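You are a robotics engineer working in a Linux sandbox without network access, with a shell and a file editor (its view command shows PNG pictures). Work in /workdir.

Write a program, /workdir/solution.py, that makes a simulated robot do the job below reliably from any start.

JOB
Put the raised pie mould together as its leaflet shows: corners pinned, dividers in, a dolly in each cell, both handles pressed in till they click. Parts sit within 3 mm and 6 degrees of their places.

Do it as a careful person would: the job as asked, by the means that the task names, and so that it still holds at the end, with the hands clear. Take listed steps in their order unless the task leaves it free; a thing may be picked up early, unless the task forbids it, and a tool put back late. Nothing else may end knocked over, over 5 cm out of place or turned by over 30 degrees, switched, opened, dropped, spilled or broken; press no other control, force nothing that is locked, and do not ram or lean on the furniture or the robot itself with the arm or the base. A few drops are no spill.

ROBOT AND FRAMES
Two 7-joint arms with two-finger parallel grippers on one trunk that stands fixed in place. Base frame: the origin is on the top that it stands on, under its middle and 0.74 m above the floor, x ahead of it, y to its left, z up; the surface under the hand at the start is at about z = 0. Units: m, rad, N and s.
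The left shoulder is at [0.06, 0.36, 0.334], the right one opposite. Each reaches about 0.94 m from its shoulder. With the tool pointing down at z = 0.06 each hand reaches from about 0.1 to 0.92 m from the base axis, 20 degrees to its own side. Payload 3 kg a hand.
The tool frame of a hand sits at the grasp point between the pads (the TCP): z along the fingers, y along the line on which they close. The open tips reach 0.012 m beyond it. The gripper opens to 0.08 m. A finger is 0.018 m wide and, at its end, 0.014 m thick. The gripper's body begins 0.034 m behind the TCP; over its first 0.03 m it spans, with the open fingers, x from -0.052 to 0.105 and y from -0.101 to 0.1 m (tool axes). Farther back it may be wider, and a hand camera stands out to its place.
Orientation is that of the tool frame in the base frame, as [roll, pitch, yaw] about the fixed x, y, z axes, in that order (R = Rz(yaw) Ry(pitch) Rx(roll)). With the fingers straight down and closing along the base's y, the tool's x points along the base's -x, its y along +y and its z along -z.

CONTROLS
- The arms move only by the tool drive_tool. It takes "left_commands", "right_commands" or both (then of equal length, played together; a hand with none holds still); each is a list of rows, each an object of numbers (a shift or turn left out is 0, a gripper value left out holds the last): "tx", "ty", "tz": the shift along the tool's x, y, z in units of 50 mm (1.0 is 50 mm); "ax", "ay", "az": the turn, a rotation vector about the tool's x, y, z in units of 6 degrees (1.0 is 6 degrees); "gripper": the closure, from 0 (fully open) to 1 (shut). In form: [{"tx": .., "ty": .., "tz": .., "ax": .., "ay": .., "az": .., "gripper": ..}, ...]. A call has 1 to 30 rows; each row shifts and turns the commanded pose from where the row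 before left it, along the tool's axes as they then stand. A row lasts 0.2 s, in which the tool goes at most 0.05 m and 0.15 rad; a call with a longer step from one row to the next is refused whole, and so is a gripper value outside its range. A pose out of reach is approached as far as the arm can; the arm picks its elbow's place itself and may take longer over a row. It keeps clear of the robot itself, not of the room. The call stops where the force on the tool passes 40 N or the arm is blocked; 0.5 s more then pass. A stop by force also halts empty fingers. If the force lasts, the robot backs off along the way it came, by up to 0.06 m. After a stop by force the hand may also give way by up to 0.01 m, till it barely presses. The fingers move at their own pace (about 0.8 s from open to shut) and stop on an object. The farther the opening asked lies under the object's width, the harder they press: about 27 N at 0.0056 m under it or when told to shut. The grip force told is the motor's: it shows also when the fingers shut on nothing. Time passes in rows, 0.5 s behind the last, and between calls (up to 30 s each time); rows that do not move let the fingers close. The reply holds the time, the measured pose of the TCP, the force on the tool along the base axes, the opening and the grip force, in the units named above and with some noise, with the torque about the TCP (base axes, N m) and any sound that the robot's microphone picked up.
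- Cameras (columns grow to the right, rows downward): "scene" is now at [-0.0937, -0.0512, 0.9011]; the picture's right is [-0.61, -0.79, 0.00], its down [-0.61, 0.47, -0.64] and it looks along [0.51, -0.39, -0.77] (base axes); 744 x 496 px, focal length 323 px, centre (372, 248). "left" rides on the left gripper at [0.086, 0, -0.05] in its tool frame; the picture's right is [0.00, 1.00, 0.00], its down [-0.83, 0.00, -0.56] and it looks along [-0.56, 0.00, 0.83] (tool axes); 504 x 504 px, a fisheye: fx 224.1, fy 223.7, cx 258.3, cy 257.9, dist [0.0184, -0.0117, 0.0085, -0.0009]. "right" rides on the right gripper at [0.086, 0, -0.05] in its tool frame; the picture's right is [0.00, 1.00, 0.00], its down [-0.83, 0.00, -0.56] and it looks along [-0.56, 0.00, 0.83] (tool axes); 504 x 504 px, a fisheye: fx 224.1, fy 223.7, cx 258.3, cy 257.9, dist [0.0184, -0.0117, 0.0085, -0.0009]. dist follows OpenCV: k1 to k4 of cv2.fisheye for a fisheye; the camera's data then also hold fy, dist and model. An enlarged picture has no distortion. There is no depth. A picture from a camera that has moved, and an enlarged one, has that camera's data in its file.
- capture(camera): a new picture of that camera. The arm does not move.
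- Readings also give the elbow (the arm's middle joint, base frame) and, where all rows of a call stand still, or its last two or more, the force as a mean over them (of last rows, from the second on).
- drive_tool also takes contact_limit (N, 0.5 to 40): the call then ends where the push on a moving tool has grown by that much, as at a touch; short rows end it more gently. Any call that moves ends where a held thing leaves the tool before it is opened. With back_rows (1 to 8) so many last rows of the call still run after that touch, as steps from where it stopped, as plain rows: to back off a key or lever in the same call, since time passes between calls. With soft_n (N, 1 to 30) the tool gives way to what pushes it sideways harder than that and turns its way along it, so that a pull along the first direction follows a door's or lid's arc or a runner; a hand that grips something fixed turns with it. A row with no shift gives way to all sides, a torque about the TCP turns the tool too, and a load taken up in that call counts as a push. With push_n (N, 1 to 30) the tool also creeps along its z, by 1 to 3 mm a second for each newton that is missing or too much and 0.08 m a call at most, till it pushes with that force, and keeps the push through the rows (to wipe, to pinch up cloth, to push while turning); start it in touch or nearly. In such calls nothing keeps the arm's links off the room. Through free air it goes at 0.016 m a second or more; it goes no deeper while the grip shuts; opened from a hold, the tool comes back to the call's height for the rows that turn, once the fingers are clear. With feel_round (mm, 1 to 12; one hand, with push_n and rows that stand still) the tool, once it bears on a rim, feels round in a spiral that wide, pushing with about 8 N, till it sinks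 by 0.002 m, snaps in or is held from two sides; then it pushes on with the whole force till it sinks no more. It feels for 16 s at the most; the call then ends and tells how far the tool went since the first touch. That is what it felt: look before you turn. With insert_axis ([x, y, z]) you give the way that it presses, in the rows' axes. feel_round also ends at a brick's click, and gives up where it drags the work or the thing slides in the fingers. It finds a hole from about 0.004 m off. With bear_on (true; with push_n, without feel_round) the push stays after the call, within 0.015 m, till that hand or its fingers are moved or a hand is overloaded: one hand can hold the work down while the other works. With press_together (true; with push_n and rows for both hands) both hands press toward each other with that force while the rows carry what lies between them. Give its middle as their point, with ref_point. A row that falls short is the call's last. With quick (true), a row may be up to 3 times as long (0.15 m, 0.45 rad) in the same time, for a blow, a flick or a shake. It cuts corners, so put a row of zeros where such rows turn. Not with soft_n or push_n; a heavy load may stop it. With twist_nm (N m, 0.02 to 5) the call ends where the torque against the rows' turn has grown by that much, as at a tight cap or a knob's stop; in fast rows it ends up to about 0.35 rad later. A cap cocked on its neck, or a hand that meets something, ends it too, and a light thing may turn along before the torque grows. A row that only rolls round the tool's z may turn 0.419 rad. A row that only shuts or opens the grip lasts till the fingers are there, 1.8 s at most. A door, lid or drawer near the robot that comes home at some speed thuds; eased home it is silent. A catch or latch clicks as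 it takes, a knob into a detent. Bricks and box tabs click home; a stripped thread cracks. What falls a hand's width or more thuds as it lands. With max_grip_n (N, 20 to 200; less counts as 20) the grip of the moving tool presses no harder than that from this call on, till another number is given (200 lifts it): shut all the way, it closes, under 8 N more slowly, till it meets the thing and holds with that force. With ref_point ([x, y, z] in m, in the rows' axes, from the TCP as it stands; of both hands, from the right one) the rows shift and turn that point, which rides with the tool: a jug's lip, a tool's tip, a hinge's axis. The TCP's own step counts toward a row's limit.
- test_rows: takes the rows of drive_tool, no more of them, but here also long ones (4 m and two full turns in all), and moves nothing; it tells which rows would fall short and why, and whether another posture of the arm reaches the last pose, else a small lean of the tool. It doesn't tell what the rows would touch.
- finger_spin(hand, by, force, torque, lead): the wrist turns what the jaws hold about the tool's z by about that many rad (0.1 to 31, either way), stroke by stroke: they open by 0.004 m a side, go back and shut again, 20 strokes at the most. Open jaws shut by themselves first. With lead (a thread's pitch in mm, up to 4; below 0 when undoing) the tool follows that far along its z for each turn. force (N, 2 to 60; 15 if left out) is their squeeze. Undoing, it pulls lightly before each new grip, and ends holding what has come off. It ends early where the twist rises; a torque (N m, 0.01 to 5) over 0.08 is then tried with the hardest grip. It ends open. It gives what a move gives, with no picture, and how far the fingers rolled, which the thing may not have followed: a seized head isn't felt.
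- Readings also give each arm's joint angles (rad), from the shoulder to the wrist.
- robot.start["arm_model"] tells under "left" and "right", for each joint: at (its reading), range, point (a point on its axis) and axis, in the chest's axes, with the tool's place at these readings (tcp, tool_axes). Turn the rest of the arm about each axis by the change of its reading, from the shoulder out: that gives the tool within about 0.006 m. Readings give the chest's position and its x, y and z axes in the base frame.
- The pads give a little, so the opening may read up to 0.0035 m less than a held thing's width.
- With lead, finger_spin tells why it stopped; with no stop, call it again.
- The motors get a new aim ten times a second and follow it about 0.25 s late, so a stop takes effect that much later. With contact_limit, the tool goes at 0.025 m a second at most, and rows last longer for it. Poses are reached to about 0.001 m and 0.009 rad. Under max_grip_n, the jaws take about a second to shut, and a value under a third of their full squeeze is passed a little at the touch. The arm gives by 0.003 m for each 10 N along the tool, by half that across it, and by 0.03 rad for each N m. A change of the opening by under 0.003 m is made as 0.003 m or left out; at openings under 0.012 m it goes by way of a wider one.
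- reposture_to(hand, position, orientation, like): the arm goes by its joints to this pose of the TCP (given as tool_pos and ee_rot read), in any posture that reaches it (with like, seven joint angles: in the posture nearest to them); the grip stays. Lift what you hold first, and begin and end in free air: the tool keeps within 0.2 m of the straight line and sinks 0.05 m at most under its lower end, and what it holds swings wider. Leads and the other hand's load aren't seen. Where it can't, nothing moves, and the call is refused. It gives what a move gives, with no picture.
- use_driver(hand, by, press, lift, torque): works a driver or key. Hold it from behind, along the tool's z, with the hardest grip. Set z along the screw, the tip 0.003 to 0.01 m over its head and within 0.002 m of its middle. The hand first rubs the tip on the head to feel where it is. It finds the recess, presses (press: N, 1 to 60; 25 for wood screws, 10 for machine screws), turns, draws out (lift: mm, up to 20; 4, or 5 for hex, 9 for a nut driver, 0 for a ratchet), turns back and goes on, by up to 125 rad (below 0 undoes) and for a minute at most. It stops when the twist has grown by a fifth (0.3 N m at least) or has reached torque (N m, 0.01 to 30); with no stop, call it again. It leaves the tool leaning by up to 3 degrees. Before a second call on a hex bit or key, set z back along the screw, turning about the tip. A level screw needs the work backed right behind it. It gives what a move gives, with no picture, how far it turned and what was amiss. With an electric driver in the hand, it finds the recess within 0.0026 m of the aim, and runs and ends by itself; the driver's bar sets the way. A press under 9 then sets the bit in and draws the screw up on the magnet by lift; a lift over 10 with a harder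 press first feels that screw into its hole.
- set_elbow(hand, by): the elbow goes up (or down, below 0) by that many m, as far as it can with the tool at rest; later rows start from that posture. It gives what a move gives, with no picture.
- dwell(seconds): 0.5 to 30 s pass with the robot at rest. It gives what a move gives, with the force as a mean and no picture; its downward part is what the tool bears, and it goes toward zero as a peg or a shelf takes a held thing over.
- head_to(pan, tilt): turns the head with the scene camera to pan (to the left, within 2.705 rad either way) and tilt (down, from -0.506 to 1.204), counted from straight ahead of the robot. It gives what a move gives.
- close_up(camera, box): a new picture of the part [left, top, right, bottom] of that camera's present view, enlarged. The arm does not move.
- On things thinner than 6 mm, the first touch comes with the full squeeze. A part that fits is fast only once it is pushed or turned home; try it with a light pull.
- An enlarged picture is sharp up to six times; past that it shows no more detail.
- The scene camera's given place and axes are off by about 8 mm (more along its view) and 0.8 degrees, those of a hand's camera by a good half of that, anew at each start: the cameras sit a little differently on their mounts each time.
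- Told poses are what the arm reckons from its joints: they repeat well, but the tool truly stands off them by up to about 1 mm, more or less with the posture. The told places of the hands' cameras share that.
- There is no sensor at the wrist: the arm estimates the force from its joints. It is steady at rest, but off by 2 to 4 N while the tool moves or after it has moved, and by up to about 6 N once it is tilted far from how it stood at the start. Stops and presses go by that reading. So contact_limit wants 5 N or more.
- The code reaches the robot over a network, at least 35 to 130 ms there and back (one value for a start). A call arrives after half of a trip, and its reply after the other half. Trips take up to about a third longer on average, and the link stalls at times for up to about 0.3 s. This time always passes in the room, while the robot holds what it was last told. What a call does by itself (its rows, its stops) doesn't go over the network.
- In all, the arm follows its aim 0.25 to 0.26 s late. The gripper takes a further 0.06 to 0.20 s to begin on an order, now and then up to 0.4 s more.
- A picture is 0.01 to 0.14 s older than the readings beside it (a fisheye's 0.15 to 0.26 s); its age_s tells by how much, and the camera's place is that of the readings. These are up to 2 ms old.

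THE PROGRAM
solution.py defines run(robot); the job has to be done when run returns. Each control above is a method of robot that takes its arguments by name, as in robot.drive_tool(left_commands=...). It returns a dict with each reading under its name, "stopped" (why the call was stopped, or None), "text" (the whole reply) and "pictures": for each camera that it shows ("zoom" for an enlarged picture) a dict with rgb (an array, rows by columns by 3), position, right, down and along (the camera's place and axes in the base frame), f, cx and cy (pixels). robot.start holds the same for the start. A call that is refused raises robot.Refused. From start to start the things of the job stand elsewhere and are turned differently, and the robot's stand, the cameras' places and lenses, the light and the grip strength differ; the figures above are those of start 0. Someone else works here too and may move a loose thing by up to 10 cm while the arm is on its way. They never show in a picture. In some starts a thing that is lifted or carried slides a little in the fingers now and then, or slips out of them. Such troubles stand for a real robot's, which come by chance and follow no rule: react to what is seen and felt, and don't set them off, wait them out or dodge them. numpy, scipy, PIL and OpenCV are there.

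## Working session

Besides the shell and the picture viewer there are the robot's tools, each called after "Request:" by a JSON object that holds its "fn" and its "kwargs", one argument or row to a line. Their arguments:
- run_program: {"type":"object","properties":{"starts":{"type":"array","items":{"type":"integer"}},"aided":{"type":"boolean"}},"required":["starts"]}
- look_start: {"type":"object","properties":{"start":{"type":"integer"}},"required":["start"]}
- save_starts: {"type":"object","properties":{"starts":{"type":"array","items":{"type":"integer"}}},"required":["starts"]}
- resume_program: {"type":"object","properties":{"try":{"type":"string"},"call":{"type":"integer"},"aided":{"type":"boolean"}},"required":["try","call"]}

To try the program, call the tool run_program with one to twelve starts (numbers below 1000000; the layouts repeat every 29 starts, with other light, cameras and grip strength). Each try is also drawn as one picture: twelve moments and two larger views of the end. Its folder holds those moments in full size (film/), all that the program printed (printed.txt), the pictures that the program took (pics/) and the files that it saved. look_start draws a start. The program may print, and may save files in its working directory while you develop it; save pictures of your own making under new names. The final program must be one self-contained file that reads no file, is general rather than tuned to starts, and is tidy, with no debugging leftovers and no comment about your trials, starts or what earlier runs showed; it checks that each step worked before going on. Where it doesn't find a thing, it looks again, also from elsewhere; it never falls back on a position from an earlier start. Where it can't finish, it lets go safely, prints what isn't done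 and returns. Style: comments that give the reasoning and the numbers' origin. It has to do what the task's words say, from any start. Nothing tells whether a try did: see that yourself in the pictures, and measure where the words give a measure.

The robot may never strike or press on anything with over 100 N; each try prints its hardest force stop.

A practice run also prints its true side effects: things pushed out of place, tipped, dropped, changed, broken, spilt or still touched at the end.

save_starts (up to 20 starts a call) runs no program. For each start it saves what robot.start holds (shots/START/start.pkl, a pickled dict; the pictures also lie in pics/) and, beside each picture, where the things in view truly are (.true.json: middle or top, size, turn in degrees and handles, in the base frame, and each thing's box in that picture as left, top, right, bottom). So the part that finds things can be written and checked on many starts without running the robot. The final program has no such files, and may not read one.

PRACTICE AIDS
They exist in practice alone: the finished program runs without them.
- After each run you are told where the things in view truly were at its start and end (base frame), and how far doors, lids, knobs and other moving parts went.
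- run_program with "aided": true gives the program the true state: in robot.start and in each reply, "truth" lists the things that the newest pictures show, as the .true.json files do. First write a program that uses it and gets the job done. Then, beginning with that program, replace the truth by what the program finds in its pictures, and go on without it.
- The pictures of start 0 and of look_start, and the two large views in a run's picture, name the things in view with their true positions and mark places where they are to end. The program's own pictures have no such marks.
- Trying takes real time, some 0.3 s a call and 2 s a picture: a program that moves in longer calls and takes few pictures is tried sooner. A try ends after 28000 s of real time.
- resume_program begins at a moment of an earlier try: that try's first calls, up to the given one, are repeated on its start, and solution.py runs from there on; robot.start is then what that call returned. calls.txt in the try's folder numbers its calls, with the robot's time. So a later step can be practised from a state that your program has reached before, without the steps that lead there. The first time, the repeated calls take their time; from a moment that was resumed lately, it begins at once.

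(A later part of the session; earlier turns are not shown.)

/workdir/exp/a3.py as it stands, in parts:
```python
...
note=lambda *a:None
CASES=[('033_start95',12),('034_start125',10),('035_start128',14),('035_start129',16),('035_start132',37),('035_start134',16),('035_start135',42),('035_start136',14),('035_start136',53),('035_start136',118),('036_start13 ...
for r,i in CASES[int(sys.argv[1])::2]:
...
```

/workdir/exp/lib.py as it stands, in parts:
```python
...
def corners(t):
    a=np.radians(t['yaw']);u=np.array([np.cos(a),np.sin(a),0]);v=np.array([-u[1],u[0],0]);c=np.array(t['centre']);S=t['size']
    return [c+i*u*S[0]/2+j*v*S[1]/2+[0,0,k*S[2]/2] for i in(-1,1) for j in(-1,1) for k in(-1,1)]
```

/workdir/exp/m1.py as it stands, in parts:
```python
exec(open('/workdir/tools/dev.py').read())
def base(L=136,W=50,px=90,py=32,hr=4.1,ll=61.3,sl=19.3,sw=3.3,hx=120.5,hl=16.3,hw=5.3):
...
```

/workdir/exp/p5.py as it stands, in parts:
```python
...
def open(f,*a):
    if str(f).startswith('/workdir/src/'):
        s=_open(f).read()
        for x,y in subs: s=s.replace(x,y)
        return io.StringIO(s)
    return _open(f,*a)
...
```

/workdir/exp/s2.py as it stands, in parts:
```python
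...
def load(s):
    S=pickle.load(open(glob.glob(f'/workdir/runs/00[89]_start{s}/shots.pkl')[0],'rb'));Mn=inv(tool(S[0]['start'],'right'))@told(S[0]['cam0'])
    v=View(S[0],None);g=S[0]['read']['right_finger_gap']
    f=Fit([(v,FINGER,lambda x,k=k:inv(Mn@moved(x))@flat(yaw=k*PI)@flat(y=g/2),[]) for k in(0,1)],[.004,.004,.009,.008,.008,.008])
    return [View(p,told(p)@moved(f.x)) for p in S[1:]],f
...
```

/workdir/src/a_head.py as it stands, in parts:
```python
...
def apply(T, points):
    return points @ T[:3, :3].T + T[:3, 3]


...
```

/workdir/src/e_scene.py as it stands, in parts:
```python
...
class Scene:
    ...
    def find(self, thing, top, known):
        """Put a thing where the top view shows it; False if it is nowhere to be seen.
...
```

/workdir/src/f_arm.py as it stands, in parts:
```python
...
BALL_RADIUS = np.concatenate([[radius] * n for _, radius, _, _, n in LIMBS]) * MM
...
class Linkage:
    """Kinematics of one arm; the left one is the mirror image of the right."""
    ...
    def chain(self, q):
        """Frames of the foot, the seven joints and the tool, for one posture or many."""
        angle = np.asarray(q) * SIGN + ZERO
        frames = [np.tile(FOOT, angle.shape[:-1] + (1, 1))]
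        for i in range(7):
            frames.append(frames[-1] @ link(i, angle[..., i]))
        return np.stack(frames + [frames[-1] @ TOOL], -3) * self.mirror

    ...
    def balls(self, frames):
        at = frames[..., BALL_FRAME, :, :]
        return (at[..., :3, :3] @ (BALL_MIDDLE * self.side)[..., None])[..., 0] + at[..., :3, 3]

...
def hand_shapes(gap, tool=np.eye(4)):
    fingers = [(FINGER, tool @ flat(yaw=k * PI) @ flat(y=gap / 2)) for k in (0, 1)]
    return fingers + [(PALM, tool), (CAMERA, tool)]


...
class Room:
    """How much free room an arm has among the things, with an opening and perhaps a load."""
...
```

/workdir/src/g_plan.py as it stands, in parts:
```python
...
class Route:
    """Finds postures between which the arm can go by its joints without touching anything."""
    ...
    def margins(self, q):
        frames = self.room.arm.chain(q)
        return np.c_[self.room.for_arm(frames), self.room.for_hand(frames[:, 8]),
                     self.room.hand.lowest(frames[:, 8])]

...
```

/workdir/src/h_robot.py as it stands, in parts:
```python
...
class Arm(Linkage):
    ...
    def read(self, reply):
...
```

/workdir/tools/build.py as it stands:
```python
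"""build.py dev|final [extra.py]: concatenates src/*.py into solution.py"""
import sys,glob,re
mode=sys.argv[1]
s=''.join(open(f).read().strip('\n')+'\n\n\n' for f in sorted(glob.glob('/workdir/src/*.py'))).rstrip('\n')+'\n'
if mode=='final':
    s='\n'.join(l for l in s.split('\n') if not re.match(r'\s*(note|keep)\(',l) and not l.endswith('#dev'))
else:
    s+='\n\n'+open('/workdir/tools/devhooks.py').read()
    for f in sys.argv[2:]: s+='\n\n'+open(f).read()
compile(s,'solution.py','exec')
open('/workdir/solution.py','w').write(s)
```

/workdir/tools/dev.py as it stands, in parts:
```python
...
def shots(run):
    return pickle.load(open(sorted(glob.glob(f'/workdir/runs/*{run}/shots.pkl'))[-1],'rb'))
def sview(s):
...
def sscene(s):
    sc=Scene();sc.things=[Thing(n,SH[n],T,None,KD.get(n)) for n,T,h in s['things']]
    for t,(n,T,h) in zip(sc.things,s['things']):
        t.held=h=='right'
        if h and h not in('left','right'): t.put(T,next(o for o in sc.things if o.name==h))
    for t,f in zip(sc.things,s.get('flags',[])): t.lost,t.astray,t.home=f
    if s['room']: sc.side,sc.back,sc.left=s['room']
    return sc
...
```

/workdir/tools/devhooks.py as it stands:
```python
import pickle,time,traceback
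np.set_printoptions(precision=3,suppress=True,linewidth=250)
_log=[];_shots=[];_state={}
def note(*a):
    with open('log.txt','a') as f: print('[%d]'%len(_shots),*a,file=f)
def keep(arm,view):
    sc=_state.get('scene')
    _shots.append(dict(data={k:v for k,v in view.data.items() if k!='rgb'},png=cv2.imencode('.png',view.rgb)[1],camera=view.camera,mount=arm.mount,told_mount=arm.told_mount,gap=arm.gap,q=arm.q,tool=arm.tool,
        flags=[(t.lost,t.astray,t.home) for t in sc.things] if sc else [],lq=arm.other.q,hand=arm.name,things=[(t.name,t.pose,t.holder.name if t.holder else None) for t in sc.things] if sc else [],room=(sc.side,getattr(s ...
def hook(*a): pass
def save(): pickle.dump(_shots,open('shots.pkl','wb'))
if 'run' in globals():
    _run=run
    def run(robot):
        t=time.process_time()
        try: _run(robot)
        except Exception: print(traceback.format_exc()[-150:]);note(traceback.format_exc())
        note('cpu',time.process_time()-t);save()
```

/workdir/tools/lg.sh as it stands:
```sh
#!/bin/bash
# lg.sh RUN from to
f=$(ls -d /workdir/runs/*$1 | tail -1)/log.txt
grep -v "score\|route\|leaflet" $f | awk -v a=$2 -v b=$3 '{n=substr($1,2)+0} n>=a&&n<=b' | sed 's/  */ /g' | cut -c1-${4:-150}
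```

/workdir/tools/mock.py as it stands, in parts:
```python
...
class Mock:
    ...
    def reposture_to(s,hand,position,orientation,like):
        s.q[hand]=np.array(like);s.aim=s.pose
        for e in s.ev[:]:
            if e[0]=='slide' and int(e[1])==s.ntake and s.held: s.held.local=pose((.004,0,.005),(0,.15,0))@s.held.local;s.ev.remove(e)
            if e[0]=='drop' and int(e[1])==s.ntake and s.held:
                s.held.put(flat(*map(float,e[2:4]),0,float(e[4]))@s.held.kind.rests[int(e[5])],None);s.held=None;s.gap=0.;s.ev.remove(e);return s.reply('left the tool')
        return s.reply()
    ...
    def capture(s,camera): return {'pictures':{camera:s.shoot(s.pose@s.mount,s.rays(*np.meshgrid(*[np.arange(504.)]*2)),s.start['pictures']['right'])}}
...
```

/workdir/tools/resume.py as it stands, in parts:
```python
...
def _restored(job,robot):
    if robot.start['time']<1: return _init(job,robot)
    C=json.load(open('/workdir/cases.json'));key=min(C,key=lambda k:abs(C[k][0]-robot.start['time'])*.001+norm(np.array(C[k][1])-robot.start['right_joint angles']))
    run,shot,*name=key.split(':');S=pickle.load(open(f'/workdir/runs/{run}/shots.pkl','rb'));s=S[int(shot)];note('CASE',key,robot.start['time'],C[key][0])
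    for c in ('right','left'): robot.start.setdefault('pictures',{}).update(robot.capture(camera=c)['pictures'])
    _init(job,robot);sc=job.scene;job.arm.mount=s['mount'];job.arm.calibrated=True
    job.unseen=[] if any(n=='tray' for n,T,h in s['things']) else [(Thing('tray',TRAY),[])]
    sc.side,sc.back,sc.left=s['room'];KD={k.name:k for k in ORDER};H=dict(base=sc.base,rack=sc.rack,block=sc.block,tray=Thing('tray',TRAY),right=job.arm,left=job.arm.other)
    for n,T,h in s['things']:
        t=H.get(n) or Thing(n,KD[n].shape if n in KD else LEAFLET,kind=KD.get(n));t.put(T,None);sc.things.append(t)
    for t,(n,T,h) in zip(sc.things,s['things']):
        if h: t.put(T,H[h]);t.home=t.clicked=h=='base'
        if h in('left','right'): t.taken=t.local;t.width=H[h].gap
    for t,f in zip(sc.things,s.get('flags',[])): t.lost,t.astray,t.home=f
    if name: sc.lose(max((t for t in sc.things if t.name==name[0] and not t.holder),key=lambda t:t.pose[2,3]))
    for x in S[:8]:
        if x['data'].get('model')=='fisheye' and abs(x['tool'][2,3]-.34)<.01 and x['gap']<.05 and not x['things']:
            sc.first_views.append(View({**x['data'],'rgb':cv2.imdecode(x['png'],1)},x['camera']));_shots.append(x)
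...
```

```bash
cd /workdir; sed -n '1,/^class Boxes/p' src/f_arm.py
```

```text
# ------------------------------------------------------------------- arm's geometry
# The right arm of robot.start["arm_model"], as Denavit-Hartenberg rows (a, d, sin alpha).

FOOT = flat(0.06, -0.36, 0.001)
ROWS = ((0, 0.333, 0), (0, 0, -1), (0, 0.316, 1), (0.0825, 0, 1),
        (-0.0825, 0.384, -1), (0, 0, 1), (0.088, 0, 1))
TOOL = flat(z=0.207)
SIGN, ZERO = np.array([1, 1, 1, -1, 1, -1, 1]), np.array([0, 0, 0, 0, 0, PI, PI])
LOW = np.array([-2.862, -1.727, -2.862, 0.105, -2.862, -0.575, -3.647])
HIGH = np.array([2.862, 1.727, 2.862, 3.036, 2.862, 3.124, 2.076])
JOINT_ROOM = 0.03
REST = np.array([0, -0.5, 0, 1.85, 0, 1.8, 0])  # hand 0.6 m up, above the other arm's work

# Its outline as chains of balls: (joint frame, radius, from, to, how many), in mm.
LIMBS = ((0, 75, (-80, 35, 30), (-80, -35, 30), 2), (0, 76, (0, 0, 20), (0, 0, 50), 2),
         (0, 64, (0, 0, 90), (0, 0, 120), 2),
         (1, 60, (0, 0, -180), (0, 0, -150), 2), (1, 60, (0, 0, -120), (0, -80, 0), 5),
         (2, 60, (0, 0, -40), (0, 0, 40), 3), (2, 60, (0, 0, 80), (0, -120, 0), 5),
         (2, 60, (0, -170, 0), (0, -170, 0), 1), (3, 60, (0, 0, -90), (82, 55, 0), 4),
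         (4, 60, (0, 0, 0), (0, 0, 0), 1), (4, 60, (0, 0, 55), (-82, 80, 0), 4),
         (5, 58, (0, 0, -260), (0, 35, -180), 3), (5, 42, (0, 75, -140), (0, 90, -50), 4),
         (5, 55, (0, 75, 0), (0, 10, 0), 3), (6, 52, (44, 0, 0), (44, 0, 0), 1),
         (7, 50, (0, 0, -20), (0, 0, 85), 4))
BALL_FRAME = np.concatenate([[frame] * n for frame, _, _, _, n in LIMBS])
BALL_RADIUS = np.concatenate([[radius] * n for _, radius, _, _, n in LIMBS]) * MM
BALL_MIDDLE = np.concatenate([np.linspace(a, b, n) for _, _, a, b, n in LIMBS]) * MM


def link(i, angle):
    a, d, sin_alpha = ROWS[i]
    c, s = np.cos(angle), np.sin(angle)
    T = np.tile(flat(z=d), np.shape(angle) + (1, 1))
    T[..., 0, 0], T[..., 0, 1], T[..., 1, 0], T[..., 1, 1] = c, -s, s, c
    return pose((a, 0, 0), (sin_alpha * PI / 2, 0, 0)) @ T


def joint_room(q):
    return np.minimum(q - LOW, HIGH - q).min(-1)


class Linkage:
    """Kinematics of one arm; the left one is the mirror image of the right."""

    def __init__(self, name):
        self.name = name
        self.side = np.array([1, 1 if name == "right" else -1, 1])
        self.mirror = np.outer([*self.side, 1], [*self.side, 1])
        self.q, self.gap, self.other = REST, 0.08, None
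        self.shunned = []  # postures in which the arm did not do as it was told

    def chain(self, q):
        """Frames of the foot, the seven joints and the tool, for one posture or many."""
        angle = np.asarray(q) * SIGN + ZERO
        frames = [np.tile(FOOT, angle.shape[:-1] + (1, 1))]
        for i in range(7):
            frames.append(frames[-1] @ link(i, angle[..., i]))
        return np.stack(frames + [frames[-1] @ TOOL], -3) * self.mirror

    def beside(self, q, gap):
        """A stand-in for this arm, for whom the other one has another posture and opening."""
        arm, other = copy.copy(self), copy.copy(self.other)
        arm.other, other.q, other.gap = other, q, gap
        return arm

    def balls(self, frames):
        at = frames[..., BALL_FRAME, :, :]
        return (at[..., :3, :3] @ (BALL_MIDDLE * self.side)[..., None])[..., 0] + at[..., :3, 3]

    def postures(self, T, count=130):
        """Postures that put the tool at T: closed form for each of many angles of joint 7."""
        T = T * self.mirror
        t7 = np.tile(np.linspace(LOW[6], HIGH[6], count) + PI, 4)
        wrist_over, shoulder = np.repeat([0, 0, 1, 1], count), np.repeat([1, -1, 1, -1], count)
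        R6 = T[:3, :3] @ link(6, t7)[:, :3, :3].swapaxes(1, 2)
        wrist = (T @ inv(TOOL))[:3, 3] - ROWS[6][0] * R6[:, :, 0]
        v = np.einsum("nij,ni->nj", R6, raised(FOOT, ROWS[0][1])[:3, 3] - wrist)
        upper, crank, fore = ROWS[2][1], ROWS[3][0], ROWS[4][1]
        l1, l2 = np.hypot(upper, crank), np.hypot(fore, crank)
        with np.errstate(invalid="ignore"):  # out of reach gives NaN, which fails the last test
            t4 = np.arccos((l1 ** 2 + l2 ** 2 - norm(v) ** 2) / (2 * l1 * l2))
            t4 -= PI + np.arctan2(crank, upper) + np.arctan2(crank, fore)
            a = crank - crank * np.cos(t4) - upper * np.sin(t4)
            b = crank * np.sin(t4) - upper * np.cos(t4) - fore
            t5 = np.arcsin(v[:, 2] / a)
            t5 = np.where(wrist_over, PI - t5, t5)
            t6 = np.arctan2(b, a * np.cos(t5)) - np.arctan2(v[:, 1], v[:, 0])
            R3 = R6 @ (link(3, t4) @ link(4, t5) @ link(5, t6))[:, :3, :3].swapaxes(1, 2)
            t2 = shoulder * np.arccos(np.clip(R3[:, 2, 2], -1, 1))
            t1 = np.arctan2(shoulder * R3[:, 1, 2], shoulder * R3[:, 0, 2])
            t3 = np.arctan2(shoulder * R3[:, 2, 1], -shoulder * R3[:, 2, 0])
            q = (np.stack([t1, t2, t3, t4, t5, t6, t7], 1) - ZERO) * SIGN
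            q = wrap(q - (LOW + HIGH) / 2) + (LOW + HIGH) / 2
            return q[joint_room(q) > JOINT_ROOM]

    def follow(self, q, T):
        """Postures after a short straight move to T by least joint motion, as drive_tool goes."""
        for _ in range(3):
            F = self.chain(q) * self.mirror
            axes, tool, goal = F[:, 1:8, :3, 2] * SIGN[:, None], F[:, 8], T * self.mirror
            J = np.concatenate([np.cross(axes, tool[:, None, :3, 3] - F[:, 1:8, :3, 3]), axes], 2)
            turn = np.cross(tool[:, :3, :3], goal[None, :3, :3], axis=1).sum(2) / 2
            miss = np.concatenate([goal[:3, 3] - tool[:, :3, 3], turn], 1)[..., None]
            q = q + (J @ np.linalg.solve(J.swapaxes(1, 2) @ J + 1e-6 * np.eye(6), miss))[..., 0]
        return q


# ------------------------------------------------------------------------ free room

class Boxes:
```

View /workdir/runs/039_start136/film.png

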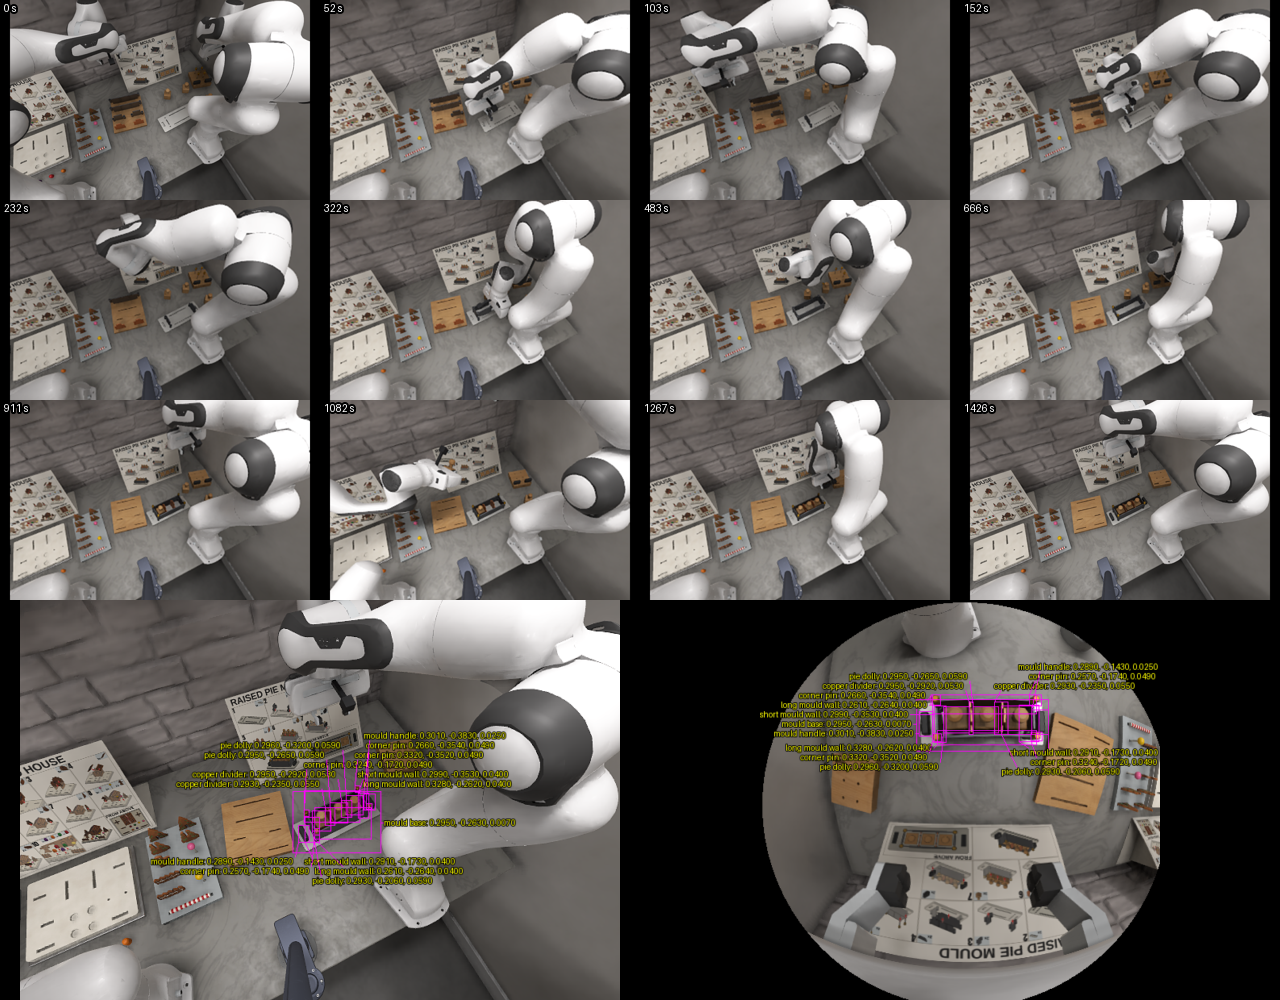

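```bash
cd /workdir; grep -h "force on the tool passed" runs/0[12]*/log.txt runs/03*/log.txt | cut -c1-110 | tail; grep -c "STOP.*left the tool" runs/039*/log.txt; bash tools/lg.sh 039_start130 108 114 190 | grep -vE "fit|miss|hunt|RIBS|calibrate|nudge"
```

```text
[15] STOP stopped (right hand): the force on the tool passed its limit at 85 N (the readings are from after th
[193] STOP stopped (right hand): the force on the tool passed its limit at 86 N (the readings are from after t
runs/039_start128/log.txt:0
runs/039_start129/log.txt:0
runs/039_start130/log.txt:1
runs/039_start132/log.txt:0
runs/039_start134/log.txt:0
runs/039_start135/log.txt:0
runs/039_start136/log.txt:0
runs/039_start139/log.txt:0
[108] SEEK divider [ 0.295 -0.095 0.009] [ 0.26 -0.966 -0.005] 0.6746281398744242 268.5447869969038
[108] PICK 7.3112205087282724 0.056 [-0.025 -0.011 0.028] [-0.314 0.949 -0.005]
[110] pinch [-0.317 -0.158 -1.323] [-1.5 -2.7 0.6]
[110] gap 0.0555 [-3. -2.1 0.6]
[110] out [array([0. , 0. , 0.029]), array([-0.001, 0.001, 0.033])]
[111] HOLD divider [-0.165 -0.939 0.374] [-0.006 -0.016 0.04 ] 0.75 152 same 0.32 21
[111] PASS left 24.70591956165652 0.059000000000000004 [-0. 0. 0.023] [ 0. -0.993 0.118] True
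[111] refused [ 2.072 0.208 -0.977 2.787 0.911 0.284 1.632] [ 1.463 -0.045 -0.662 1.856 1.206 0.879 -0.395]
[111] refused [-0.002 -0.499 0. 1.85 0.002 1.801 -0.002] [ 0.835 -0.959 -0.773 2.298 1.253 0.905 0.643]
[111] refused [ 0.4 -0.724 -0.379 2.073 0.637 1.356 0.312] [ 0.835 -0.959 -0.773 2.298 1.253 0.905 0.643]
[111] off posture [-0.167 0.125 0.054 -0.01 0.122 0.153 -0.039] 0.053884695549193375
[112] HOLD divider [2.527 0.783 5.806] [ 0.022 0.19 -0.019] 0.89 182 same 0.24 -16
[112] STALE
[113] HOLD divider [-0.305 -0.081 0.187] [-0.002 -0.003 -0.004] 0.90 186 same 0.90 187
[113] PASS left 23.3203350338421 0.059000000000000004 [0. 0. 0.031] [ 0. -0.91 0.414] True
[113] off posture [-0.461 0.276 0.197 -0.015 0.275 0.369 -0.063] 0.12750690076635343
[113] HEARD heard: thud 799.2
[113] STOP stopped (right hand): the held thing left the tool; the commanded pose is now the measured one [-0.4 -2.4 1.7] 0.0
[113] TROUBLE the arm was stopped on its way
[113] HEARD heard: thud 800.0
[113] HEARD heard: thud 800.9
```

```bash
cd /workdir; grep -l "limit at 85 N" runs/*/log.txt; cat > solution.py <<'E'
import numpy as np,cv2,pickle
def run(robot):
    s=robot.start
    print(s['text'][:900])
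    for c in ('scene','right'):
        p=robot.capture(camera=c)['pictures'][c];cv2.imwrite(f'x_{c}.png',np.asarray(p['rgb'])[...,::-1])
E
python - <<'E'
import re
f='/workdir/tools/devhooks.py';s=open(f).read()
s=s.replace("def save(): pickle.dump(_shots,open('shots.pkl','wb'))","""def save():
    for k in range(0,min(len(_shots),240),60): pickle.dump(_shots[k:k+60],open('shots%s.pkl'%(k//60 or ''),'wb'))""")
open(f,'w').write(s)
f='/workdir/tools/dev.py';s=open(f).read()
s=s.replace("""    return pickle.load(open(sorted(glob.glob(f'/workdir/runs/*{run}/shots.pkl'))[-1],'rb'))""","""    d=sorted(glob.glob(f'/workdir/runs/*{run}/shots.pkl'))[-1][:-4]
    return [s for f in sorted(glob.glob(d+'*.pkl')) for s in pickle.load(open(f,'rb'))]""")
open(f,'w').write(s)
f='/workdir/tools/resume.py';s=open(f).read()
s=s.replace("S=pickle.load(open(f'/workdir/runs/{run}/shots.pkl','rb'));","S=[s for f in sorted(__import__('glob').glob(f'/workdir/runs/{run}/shots*.pkl')) for s in pickle.load(open(f,'rb'))];")
open(f,'w').write(s)
E
ls -la runs/024_start131/shots.pkl runs/024_start128/shots.pkl runs/038*/shots.pkl
```

```text
runs/019_start108/log.txt
-rw-r--r-- 1 agent agent 37935179 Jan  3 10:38 runs/024_start128/shots.pkl
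-rw-r--r-- 1 agent agent 11710948 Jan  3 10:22 runs/024_start131/shots.pkl
-rw-r--r-- 1 agent agent 22419458 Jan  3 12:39 runs/038_start96/shots.pkl
```

Request:
{"fn": "resume_program", "kwargs": {
  "try": "039_start136",
  "call": 751
}}

```text
start 136: the program ran to its end; ended at 1389 s after 2 calls; force stops 0; side effects: none; picture: runs/040_start136/film.png
truly, at the start (base frame, m): mould base middle [0.226, -0.31, 0.007], turned 93.0 degrees; long mould wall middle [0.413, -0.025, 0.044], turned -100.0 degrees; short mould wall middle [0.364, 0.041, 0.044], turned -100.0 degrees; copper divider middle [0.305, 0.051, 0.048], turned -100.0 degrees; long mould wall middle [0.472, -0.036, 0.044], turned -100.0 degrees; short mould wall middle [0.344, -0.07, 0.044], turned -100.0 degrees; copper divider middle [0.285, -0.059, 0.048], turned -100.0 degrees; corner pin middle [0.422, -0.555, 0.048], turned -103.0 degrees; corner pin middle [0.411, -0.597, 0.048], turned -103.0 degrees; corner pin middle [0.467, -0.565, 0.048], turned -103.0 degrees; corner pin middle [0.456, -0.607, 0.048], turned -103.0 degrees; pie dolly middle [0.382, -0.439, 0.045], turned -119.0 degrees; pie dolly middle [0.243, -0.528, 0.045], turned -130.0 degrees; pie dolly middle [0.391, -0.304, 0.045], turned -122.0 degrees; mould handle middle [0.383, -0.526, 0.043], turned -13.0 degrees; mould handle middle [0.364, -0.606, 0.043], turned -13.0 degrees
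truly, at the end (base frame, m): mould base middle [0.303, -0.254, 0.007], turned 88.0 degrees; long mould wall middle [0.337, -0.255, 0.04], turned -92.0 degrees; short mould wall middle [0.307, -0.164, 0.04], turned 178.0 degrees; copper divider middle [0.305, -0.224, 0.055], turned -179.0 degrees; long mould wall middle [0.27, -0.253, 0.04], turned 88.0 degrees; short mould wall middle [0.3, -0.344, 0.04], turned 178.0 degrees; copper divider middle [0.344, -0.088, 0.02], turned -129.0 degrees; corner pin middle [0.425, -0.571, 0.037], turned -176.0 degrees; corner pin middle [0.333, -0.345, 0.049], turned 157.0 degrees; corner pin middle [0.273, -0.163, 0.049], turned -115.0 degrees; corner pin middle [0.266, -0.343, 0.049], turned -138.0 degrees; pie dolly middle [0.381, -0.437, 0.045], turned -117.0 degrees; pie dolly middle [0.302, -0.309, 0.059], turned 179.0 degrees; pie dolly middle [0.306, -0.195, 0.059], turned -92.0 degrees; mould handle middle [0.528, -0.447, 0.021], turned -178.0 degrees; mould handle middle [0.383, -0.526, 0.043], turned -14.0 degrees
time: 1388.9
left_tool_pos: [0.4243, 0.3597, 0.607]
left_ee_rot: [3.14, -0.009, -3.14]
left_wrist_force: [-1.5, -0.4, 2.0]
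left_wrist_torque: [-0.02, -0.09, -0.03]
left_finger_gap: 0.0545
left_grip_force: 0.0
left_joint angles: [0.002, -0.497, 0.0, 1.85, -0.002, 1.799, 0.003]
left_elbow: [-0.018, 0.3601, 0.651]
right_tool_pos: [0.5779, -0.5529, 0.5915]
right_ee_rot: [2.072, 0.12, 2.143]
right_wrist_force: [-1.3, 0.3, 1.0]
right_wrist_torque: [0.08, -0.16, 0.03]
right_finger_gap: 0.058
right_grip_force: 0.0
right_joint angles: [0.307, -0.443, -0.7, 2.07, 0.745, 0.838, 0.133]
right_elbow: [0.0011, -0.4339, 0.6469]
the right wrist leant on something, up to 166 N
chest position: [-0.0001, 0.0002, 0.3339]
chest axes: [[1.0, -0.0003, 0.0001], [0.0003, 1.0, -0.0002], [-0.0001, 0.0002, 1.0]]
head pan, tilt: [-0.431, 1.044]
stops so far: 1
stopped (right hand): the arm was blocked; the commanded
```

```bash
cd /workdir; ls runs/040*; cat runs/040*/printed.txt | tail -3; grep -E "side|find leaflet" runs/039_start136/log.txt | head -4; grep -B3 -A3 "limit at 85" runs/019_start108/log.txt | cut -c1-200; python - <<'E'
import cv2,numpy as np,glob
a=[cv2.imread(f) for f in sorted(glob.glob('/workdir/runs/040*/x_*.png'))]
cv2.imwrite('/workdir/view/a.png',np.hstack([cv2.resize(i,(int(i.shape[1]*496/i.shape[0]),496)) for i in a]))
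E
```

```text
calls.txt
film
film.png
pics
printed.txt
solution.py
x_right.png
x_scene.png
head pan, tilt: [-0.431, 1.044]
stops so far: 1
stopped (right hand): the arm was blocked; the commanded 
[6] side -0.679 0.65
[6] find leaflet 1.5373065095738603 [0.526 0.484] -89.8997095657357
[6] find leaflet 1.2465104335387862 [ 0.529 -0.289] -91.15406320137973
[38] FEEL time: 251.9                   right joints allow a turn about the tool's z of: [5.76, -0.873] the right tool went since the first touch: [-0.0006, 0.0001, -0.0086]    stopped in row 2 (right hand): it sank and bears again, or is held from two sides; the commanded pose is now the measured one [-0.9  0.2 -0.9]
[15] route 37
[15] off posture [-1.674  0.844  0.025  0.15   0.577  1.449  0.587]
[15] refused it found no way there; nothing [-1.817 -0.806 -0.358  2.297  2.136  1.192 -1.276] [-0.67   0.13   0.69   2.852  2.785 -0.405  0.06 ]
[15] STOP stopped (right hand): the force on the tool passed its limit at 85 N (the readings are from after the stop); the commanded pose is now the measured on [9.  6.9 0.4] 0.0477
[15] TROUBLE the arm was stopped on its way
[15] route 148
[15] refused it found no way there; nothing [-1.744 -0.744 -0.328  2.33   2.169  1.183 -1.25 ] [-2.233 -1.269  0.15   1.455  2.36   1.04  -2.378]
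```

View /workdir/view/a.png

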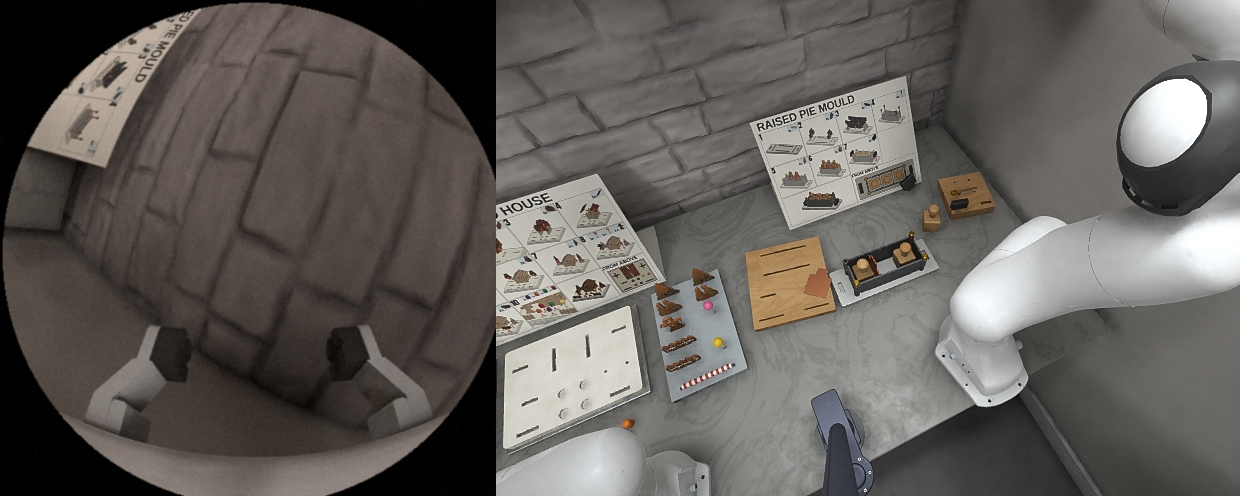

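```bash
cd /workdir; cat > exp/b1.py <<'E'
exec(open('/workdir/tools/dev.py').read())
a=Linkage('right');q=np.array([0.307,-0.443,-0.7,2.07,0.745,0.838,0.133]);F=a.chain(q);B=a.balls(F)
print(F[8]);print('balls max x',(B[:,0]+BALL_RADIUS).max(),'min y',(B[:,1]-BALL_RADIUS).min(),'max z',(B[:,2]+BALL_RADIUS).max())
for sh,T in hand_shapes(.058,F[8]): P=apply(T,sh.corners());print(P.min(0),P.max(0))
print(F[5:8,:3,3])
E
python exp/b1.py; grep -n "^PALM\|^CAMERA\|^FINGER\|def draw_palm\|def draw_camera" -A7 src/c_parts.py | head -50; grep -h "off posture" runs/02[04]*/log.txt runs/03*/log.txt | awk '$NF>0.03' | sed 's/  */ /g' | cut -c1-100 | head -20
```

```text
[[-0.539  0.346  0.768  0.578]
 [ 0.834  0.349  0.428 -0.553]
 [-0.12   0.871 -0.477  0.591]
 [ 0.     0.     0.     1.   ]]
balls max x 0.5345335003319975 min y -0.6997841522394745 max z 0.7951706063758353
[ 0.552 -0.568  0.61 ] [ 0.611 -0.52   0.66 ]
[ 0.523 -0.598  0.536] [ 0.581 -0.55   0.586]
[ 0.404 -0.7    0.513] [ 0.616 -0.504  0.763]
[ 0.432 -0.579  0.589] [ 0.53  -0.475  0.65 ]
[[ 0.368 -0.573  0.669]
 [ 0.368 -0.573  0.669]
 [ 0.419 -0.641  0.69 ]]
149:def draw_palm():
150-    s = Shape()
151-    s.slab([(10, -34), (16.2, -35.2), (21, -38), (21, -46)], 208)
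152-    for half, zs in ((25, (-65, -46)), (32, (-118, -65))):
153-        s.block((-half, half), (-104, 104), zs)
154-    s.block((-52, -24), (-17, 17), (-83, -45))     # plug
155-    s.block((-32, 32), (-92, 92), (-158, -118))    # cable and wrist buttons
156-    return s
--
159:def draw_camera():
160-    s = Shape()
161-    s.block((74, 113), (-14, 14), (-86, -49))
162-    s.block((28, 80), (-7, 7), (-105, -70))        # bracket
163-    return s
164-
165-
166-BASE, RACK, BLOCK, TRAY = draw_base(), draw_rack(), draw_block(), draw_tray()
--
168:FINGER, PALM, CAMERA = draw_finger(), draw_palm(), draw_camera()
169-
170-
171-# A way to take a part.  floor: height on the part down to which the fingertips go; the deeper,
172-# the farther a part can slide before it is lost.  width: between the pads.  heading: of the
173-# tool's x in degrees, None for any.  shift: along that heading.  slant: of the line on which
174-# the fingers close; with it, the tips go 4 mm beyond the floor.
175-Hold = collections.namedtuple("Hold", "floor width heading shift slant cost", defaults=(0,) * 4)
[75] off posture [ 0.055 0.078 -0.057 0.011 -0.067 -0.06 0.054] 0.031171824826116284
[75] off posture [ 0.057 0.079 -0.057 0.009 -0.067 -0.06 0.057] 0.031614409476405016
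[75] off posture [ 0.057 0.079 -0.057 0.009 -0.067 -0.06 0.057] 0.031614409476405016
[74] off posture [ 0.236 0.074 -0.258 -0.017 -0.065 0.099 0.063] 0.045288672836220456
[74] off posture [ 0.237 0.074 -0.26 -0.017 -0.065 0.099 0.063] 0.04550227185096703
[74] off posture [ 0.237 0.074 -0.26 -0.017 -0.065 0.099 0.063] 0.04550227185096703
[91] off posture [ 0.025 0.09 -0.022 0.002 -0.037 -0.084 0.009] 0.03041185816655737
[91] off posture [ 0.025 0.09 -0.024 0. -0.039 -0.084 0.009] 0.030575387017907303
[91] off posture [ 0.025 0.09 -0.024 0.002 -0.039 -0.084 0.009] 0.030575387017907303
[91] off posture [ 0.405 -0.001 -0.407 0. -0.005 -0. 0.003] 0.0321436413334786
[91] off posture [ 0.407 0.001 -0.407 0. -0.005 -0. 0.003] 0.03230036318984799
[91] off posture [ 0.407 0.001 -0.407 0. -0.005 -0. 0.003] 0.03230036318984799
[32] off posture [ 0.048 0.089 -0.04 0.012 -0.061 -0.068 0.053] 0.03301473322071775
[32] off posture [ 0.05 0.089 -0.042 0.012 -0.063 -0.07 0.053] 0.03335026625682836
[32] off posture [ 0.05 0.089 -0.042 0.012 -0.063 -0.07 0.053] 0.03335026625682836
[77] off posture [-0.007 0.103 -0.034 0.012 -0.046 -0.078 0.059] 0.03604189104874194
[77] off posture [-0.005 0.104 -0.036 0.012 -0.046 -0.08 0.059] 0.036484340417400396
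[77] off posture [-0.005 0.104 -0.036 0.012 -0.046 -0.08 0.059] 0.036484340417400396
[80] off posture [ 0.001 -0.099 -0.008 0.013 -0.034 -0.068 0.056] 0.0324833571673148
[80] off posture [ 0.003 -0.099 -0.008 0.013 -0.035 -0.069 0.057] 0.03250409683100591
```

```bash
cd /workdir; cat > solution.py <<'E'
def run(robot):
    s=robot.start
    print(s['right_joint angles'],s['right_tool_pos'],s['stopped'])
E
```

```text
(no output)
```

Request:
{"fn": "resume_program", "kwargs": {
  "try": "039_start136",
  "call": 750
}}

```text
start 136: the program ran to its end; ended at 1387 s after 0 calls; force stops 0; side effects: none; picture: runs/041_start136/film.png
truly, at the start (base frame, m): mould base middle [0.226, -0.31, 0.007], turned 93.0 degrees; long mould wall middle [0.413, -0.025, 0.044], turned -100.0 degrees; short mould wall middle [0.364, 0.041, 0.044], turned -100.0 degrees; copper divider middle [0.305, 0.051, 0.048], turned -100.0 degrees; long mould wall middle [0.472, -0.036, 0.044], turned -100.0 degrees; short mould wall middle [0.344, -0.07, 0.044], turned -100.0 degrees; copper divider middle [0.285, -0.059, 0.048], turned -100.0 degrees; corner pin middle [0.422, -0.555, 0.048], turned -103.0 degrees; corner pin middle [0.411, -0.597, 0.048], turned -103.0 degrees; corner pin middle [0.467, -0.565, 0.048], turned -103.0 degrees; corner pin middle [0.456, -0.607, 0.048], turned -103.0 degrees; pie dolly middle [0.382, -0.439, 0.045], turned -119.0 degrees; pie dolly middle [0.243, -0.528, 0.045], turned -130.0 degrees; pie dolly middle [0.391, -0.304, 0.045], turned -122.0 degrees; mould handle middle [0.383, -0.526, 0.043], turned -13.0 degrees; mould handle middle [0.364, -0.606, 0.043], turned -13.0 degrees
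truly, at the end (base frame, m): mould base middle [0.303, -0.254, 0.007], turned 88.0 degrees; long mould wall middle [0.337, -0.255, 0.04], turned -92.0 degrees; short mould wall middle [0.307, -0.164, 0.04], turned 178.0 degrees; copper divider middle [0.305, -0.224, 0.055], turned -179.0 degrees; long mould wall middle [0.27, -0.253, 0.04], turned 88.0 degrees; short mould wall middle [0.3, -0.344, 0.04], turned 178.0 degrees; copper divider middle [0.344, -0.088, 0.02], turned -129.0 degrees; corner pin middle [0.425, -0.571, 0.037], turned -176.0 degrees; corner pin middle [0.333, -0.345, 0.049], turned 157.0 degrees; corner pin middle [0.273, -0.163, 0.049], turned -115.0 degrees; corner pin middle [0.266, -0.343, 0.049], turned -138.0 degrees; pie dolly middle [0.381, -0.437, 0.045], turned -117.0 degrees; pie dolly middle [0.302, -0.309, 0.059], turned 179.0 degrees; pie dolly middle [0.306, -0.195, 0.059], turned -92.0 degrees; mould handle middle [0.528, -0.447, 0.021], turned -178.0 degrees; mould handle middle [0.383, -0.526, 0.043], turned -14.0 degrees
[0.801, -0.173, -0.93, 2.257, 0.398, 0.635, 0.274] [0.6298, -0.4123, 0.3577] None
```

```bash
cd /workdir; python tools/build.py dev; cat > exp/b2.py <<'E'
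exec(open('/workdir/tools/dev.py').read())
a=Linkage('right');q0=np.array([0.801,-0.173,-0.93,2.257,0.398,0.635,0.274]);qs=np.array([0.307,-0.443,-0.7,2.07,0.745,0.838,0.133]);g=np.array([-0.1,-0.2,-0.4,2.6,-0.1,1.,-0.1])
print('stop-q0',qs-q0,'goal-q0',g-q0)
def show(q):
    F=a.chain(q);B=a.balls(F);P=np.vstack([apply(T,sh.corners()) for sh,T in hand_shapes(.058,F[8])])
    print(q,F[8,:3,3],'arm y %.3f hand y %.3f x %.3f'%((B[:,1]-BALL_RADIUS).min(),P[:,1].min(),P[:,0].max()))
for t in (0,.5,1,1.3): show(q0+t*(qs-q0))
print()
for t in (.25,.5,.75,1): show(q0+t*(g-q0))
E
python exp/b2.py
```

```text
stop-q0 [-0.494 -0.27   0.23  -0.187  0.347  0.203 -0.141] goal-q0 [-0.901 -0.027  0.53   0.343 -0.498  0.365 -0.374]
[ 0.801 -0.173 -0.93   2.257  0.398  0.635  0.274] [ 0.63  -0.412  0.357] arm y -0.531 hand y -0.566 x 0.710
[ 0.554 -0.308 -0.815  2.163  0.572  0.736  0.204] [ 0.622 -0.484  0.465] arm y -0.625 hand y -0.639 x 0.686
[ 0.307 -0.443 -0.7    2.07   0.745  0.838  0.133] [ 0.578 -0.553  0.591] arm y -0.700 hand y -0.700 x 0.616
[ 0.159 -0.524 -0.631  2.014  0.849  0.899  0.091] [ 0.533 -0.585  0.672] arm y -0.729 hand y -0.726 x 0.558

[ 0.576 -0.18  -0.798  2.343  0.274  0.726  0.181] [ 0.58  -0.45   0.312] arm y -0.556 hand y -0.600 x 0.666
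[ 0.351 -0.186 -0.665  2.429  0.149  0.818  0.087] [ 0.522 -0.484  0.271] arm y -0.579 hand y -0.629 x 0.612
[ 0.125 -0.193 -0.532  2.514  0.025  0.909 -0.006] [ 0.456 -0.513  0.234] arm y -0.598 hand y -0.652 x 0.554
[-0.1 -0.2 -0.4  2.6 -0.1  1.  -0.1] [ 0.384 -0.537  0.204] arm y -0.614 hand y -0.669 x 0.502
```

```bash
cd /workdir; cat > exp/x11.py <<'E'
def run(robot):
    robot.start.setdefault('pictures',{})
    a=Linkage('right');q0=np.array(robot.start['right_joint angles']);g=np.array([-0.1,-0.2,-0.4,2.6,-0.1,1.,-0.1]);t=robot.start['time']
    def go(q):
        nonlocal t
        T=a.chain(q)[8]
        try: r=robot.reposture_to(hand='right',like=q.tolist(),position=T[:3,3].tolist(),orientation=Rotation.from_matrix(T[:3,:3]).as_euler('xyz').tolist())
        except robot.Refused as e: return print('refused',e)
        print('%.1f'%(r['time']-t),np.array(r['right_joint angles'])-q,r['stopped']);t=r['time'];return r
    r=go(g*.9+q0*.1);print(re.sub('(left|right|chest|head)[_ ].*\n','',r['text']))
    go(q0)
E
python tools/build.py dev exp/x11.py; cat > exp/b3.py <<'E'
exec(open('/workdir/tools/dev.py').read())
S=shots('035_start136');sc=sscene(S[8]);print(sc.side,sc.back)
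a,l=Linkage('right'),Linkage('left');a.other=l;l.other=a
q0=np.array([0.801,-0.173,-0.93,2.257,0.398,0.635,0.274]);qs=np.array([0.307,-0.443,-0.7,2.07,0.745,0.838,0.133]);g=np.array([-0.1,-0.2,-0.4,2.6,-0.1,1.,-0.1]);s=np.array([1.5,1.4,-1.7,2.8,1.3,1.3,.5])
R=Route(Room(sc,a,.058),s,g);print(R.margins(np.array([s,q0,qs,g])))
for k in range(4):
    P=R.find()
    for q in P: print('  ',q.round(2),a.chain(q)[8,:3,3])
E
python exp/b3.py
```

```text
Traceback (most recent call last):
  File "/workdir/exp/b3.py", line 2, in <module>
    S=shots('035_start136');sc=sscene(S[8]);print(sc.side,sc.back)
  File "<string>", line 53, in shots
IndexError: list index out of range
```

Request:
{"fn": "resume_program", "kwargs": {
  "try": "039_start136",
  "call": 750
}}

```text
start 136: the program ran to its end; ended at 1391 s after 2 calls; force stops 0; side effects: none; picture: runs/042_start136/film.png
truly, at the start (base frame, m): mould base middle [0.226, -0.31, 0.007], turned 93.0 degrees; long mould wall middle [0.413, -0.025, 0.044], turned -100.0 degrees; short mould wall middle [0.364, 0.041, 0.044], turned -100.0 degrees; copper divider middle [0.305, 0.051, 0.048], turned -100.0 degrees; long mould wall middle [0.472, -0.036, 0.044], turned -100.0 degrees; short mould wall middle [0.344, -0.07, 0.044], turned -100.0 degrees; copper divider middle [0.285, -0.059, 0.048], turned -100.0 degrees; corner pin middle [0.422, -0.555, 0.048], turned -103.0 degrees; corner pin middle [0.411, -0.597, 0.048], turned -103.0 degrees; corner pin middle [0.467, -0.565, 0.048], turned -103.0 degrees; corner pin middle [0.456, -0.607, 0.048], turned -103.0 degrees; pie dolly middle [0.382, -0.439, 0.045], turned -119.0 degrees; pie dolly middle [0.243, -0.528, 0.045], turned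 -130.0 degrees; pie dolly middle [0.391, -0.304, 0.045], turned -122.0 degrees; mould handle middle [0.383, -0.526, 0.043], turned -13.0 degrees; mould handle middle [0.364, -0.606, 0.043], turned -13.0 degrees
truly, at the end (base frame, m): mould base middle [0.303, -0.254, 0.007], turned 88.0 degrees; long mould wall middle [0.337, -0.255, 0.04], turned -92.0 degrees; short mould wall middle [0.307, -0.164, 0.04], turned 178.0 degrees; copper divider middle [0.305, -0.224, 0.055], turned -179.0 degrees; long mould wall middle [0.27, -0.253, 0.04], turned 88.0 degrees; short mould wall middle [0.3, -0.344, 0.04], turned 178.0 degrees; copper divider middle [0.344, -0.088, 0.02], turned -129.0 degrees; corner pin middle [0.425, -0.571, 0.037], turned -176.0 degrees; corner pin middle [0.333, -0.345, 0.049], turned 157.0 degrees; corner pin middle [0.273, -0.163, 0.049], turned -115.0 degrees; corner pin middle [0.266, -0.343, 0.049], turned -138.0 degrees; pie dolly middle [0.381, -0.437, 0.045], turned -117.0 degrees; pie dolly middle [0.302, -0.309, 0.059], turned 179.0 degrees; pie dolly middle [0.306, -0.195, 0.059], turned -92.0 degrees; mould handle middle [0.528, -0.447, 0.021], turned -178.0 degrees; mould handle middle [0.383, -0.526, 0.043], turned -14.0 degrees
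2.2 [ 0.02  -0.005 -0.023  0.003 -0.004 -0.004  0.005] None
time: 1389.3
head pan, tilt: [-0.431, 1.044]
2.2 [-0.007  0.     0.007  0.001 -0.002 -0.005  0.002] None
```

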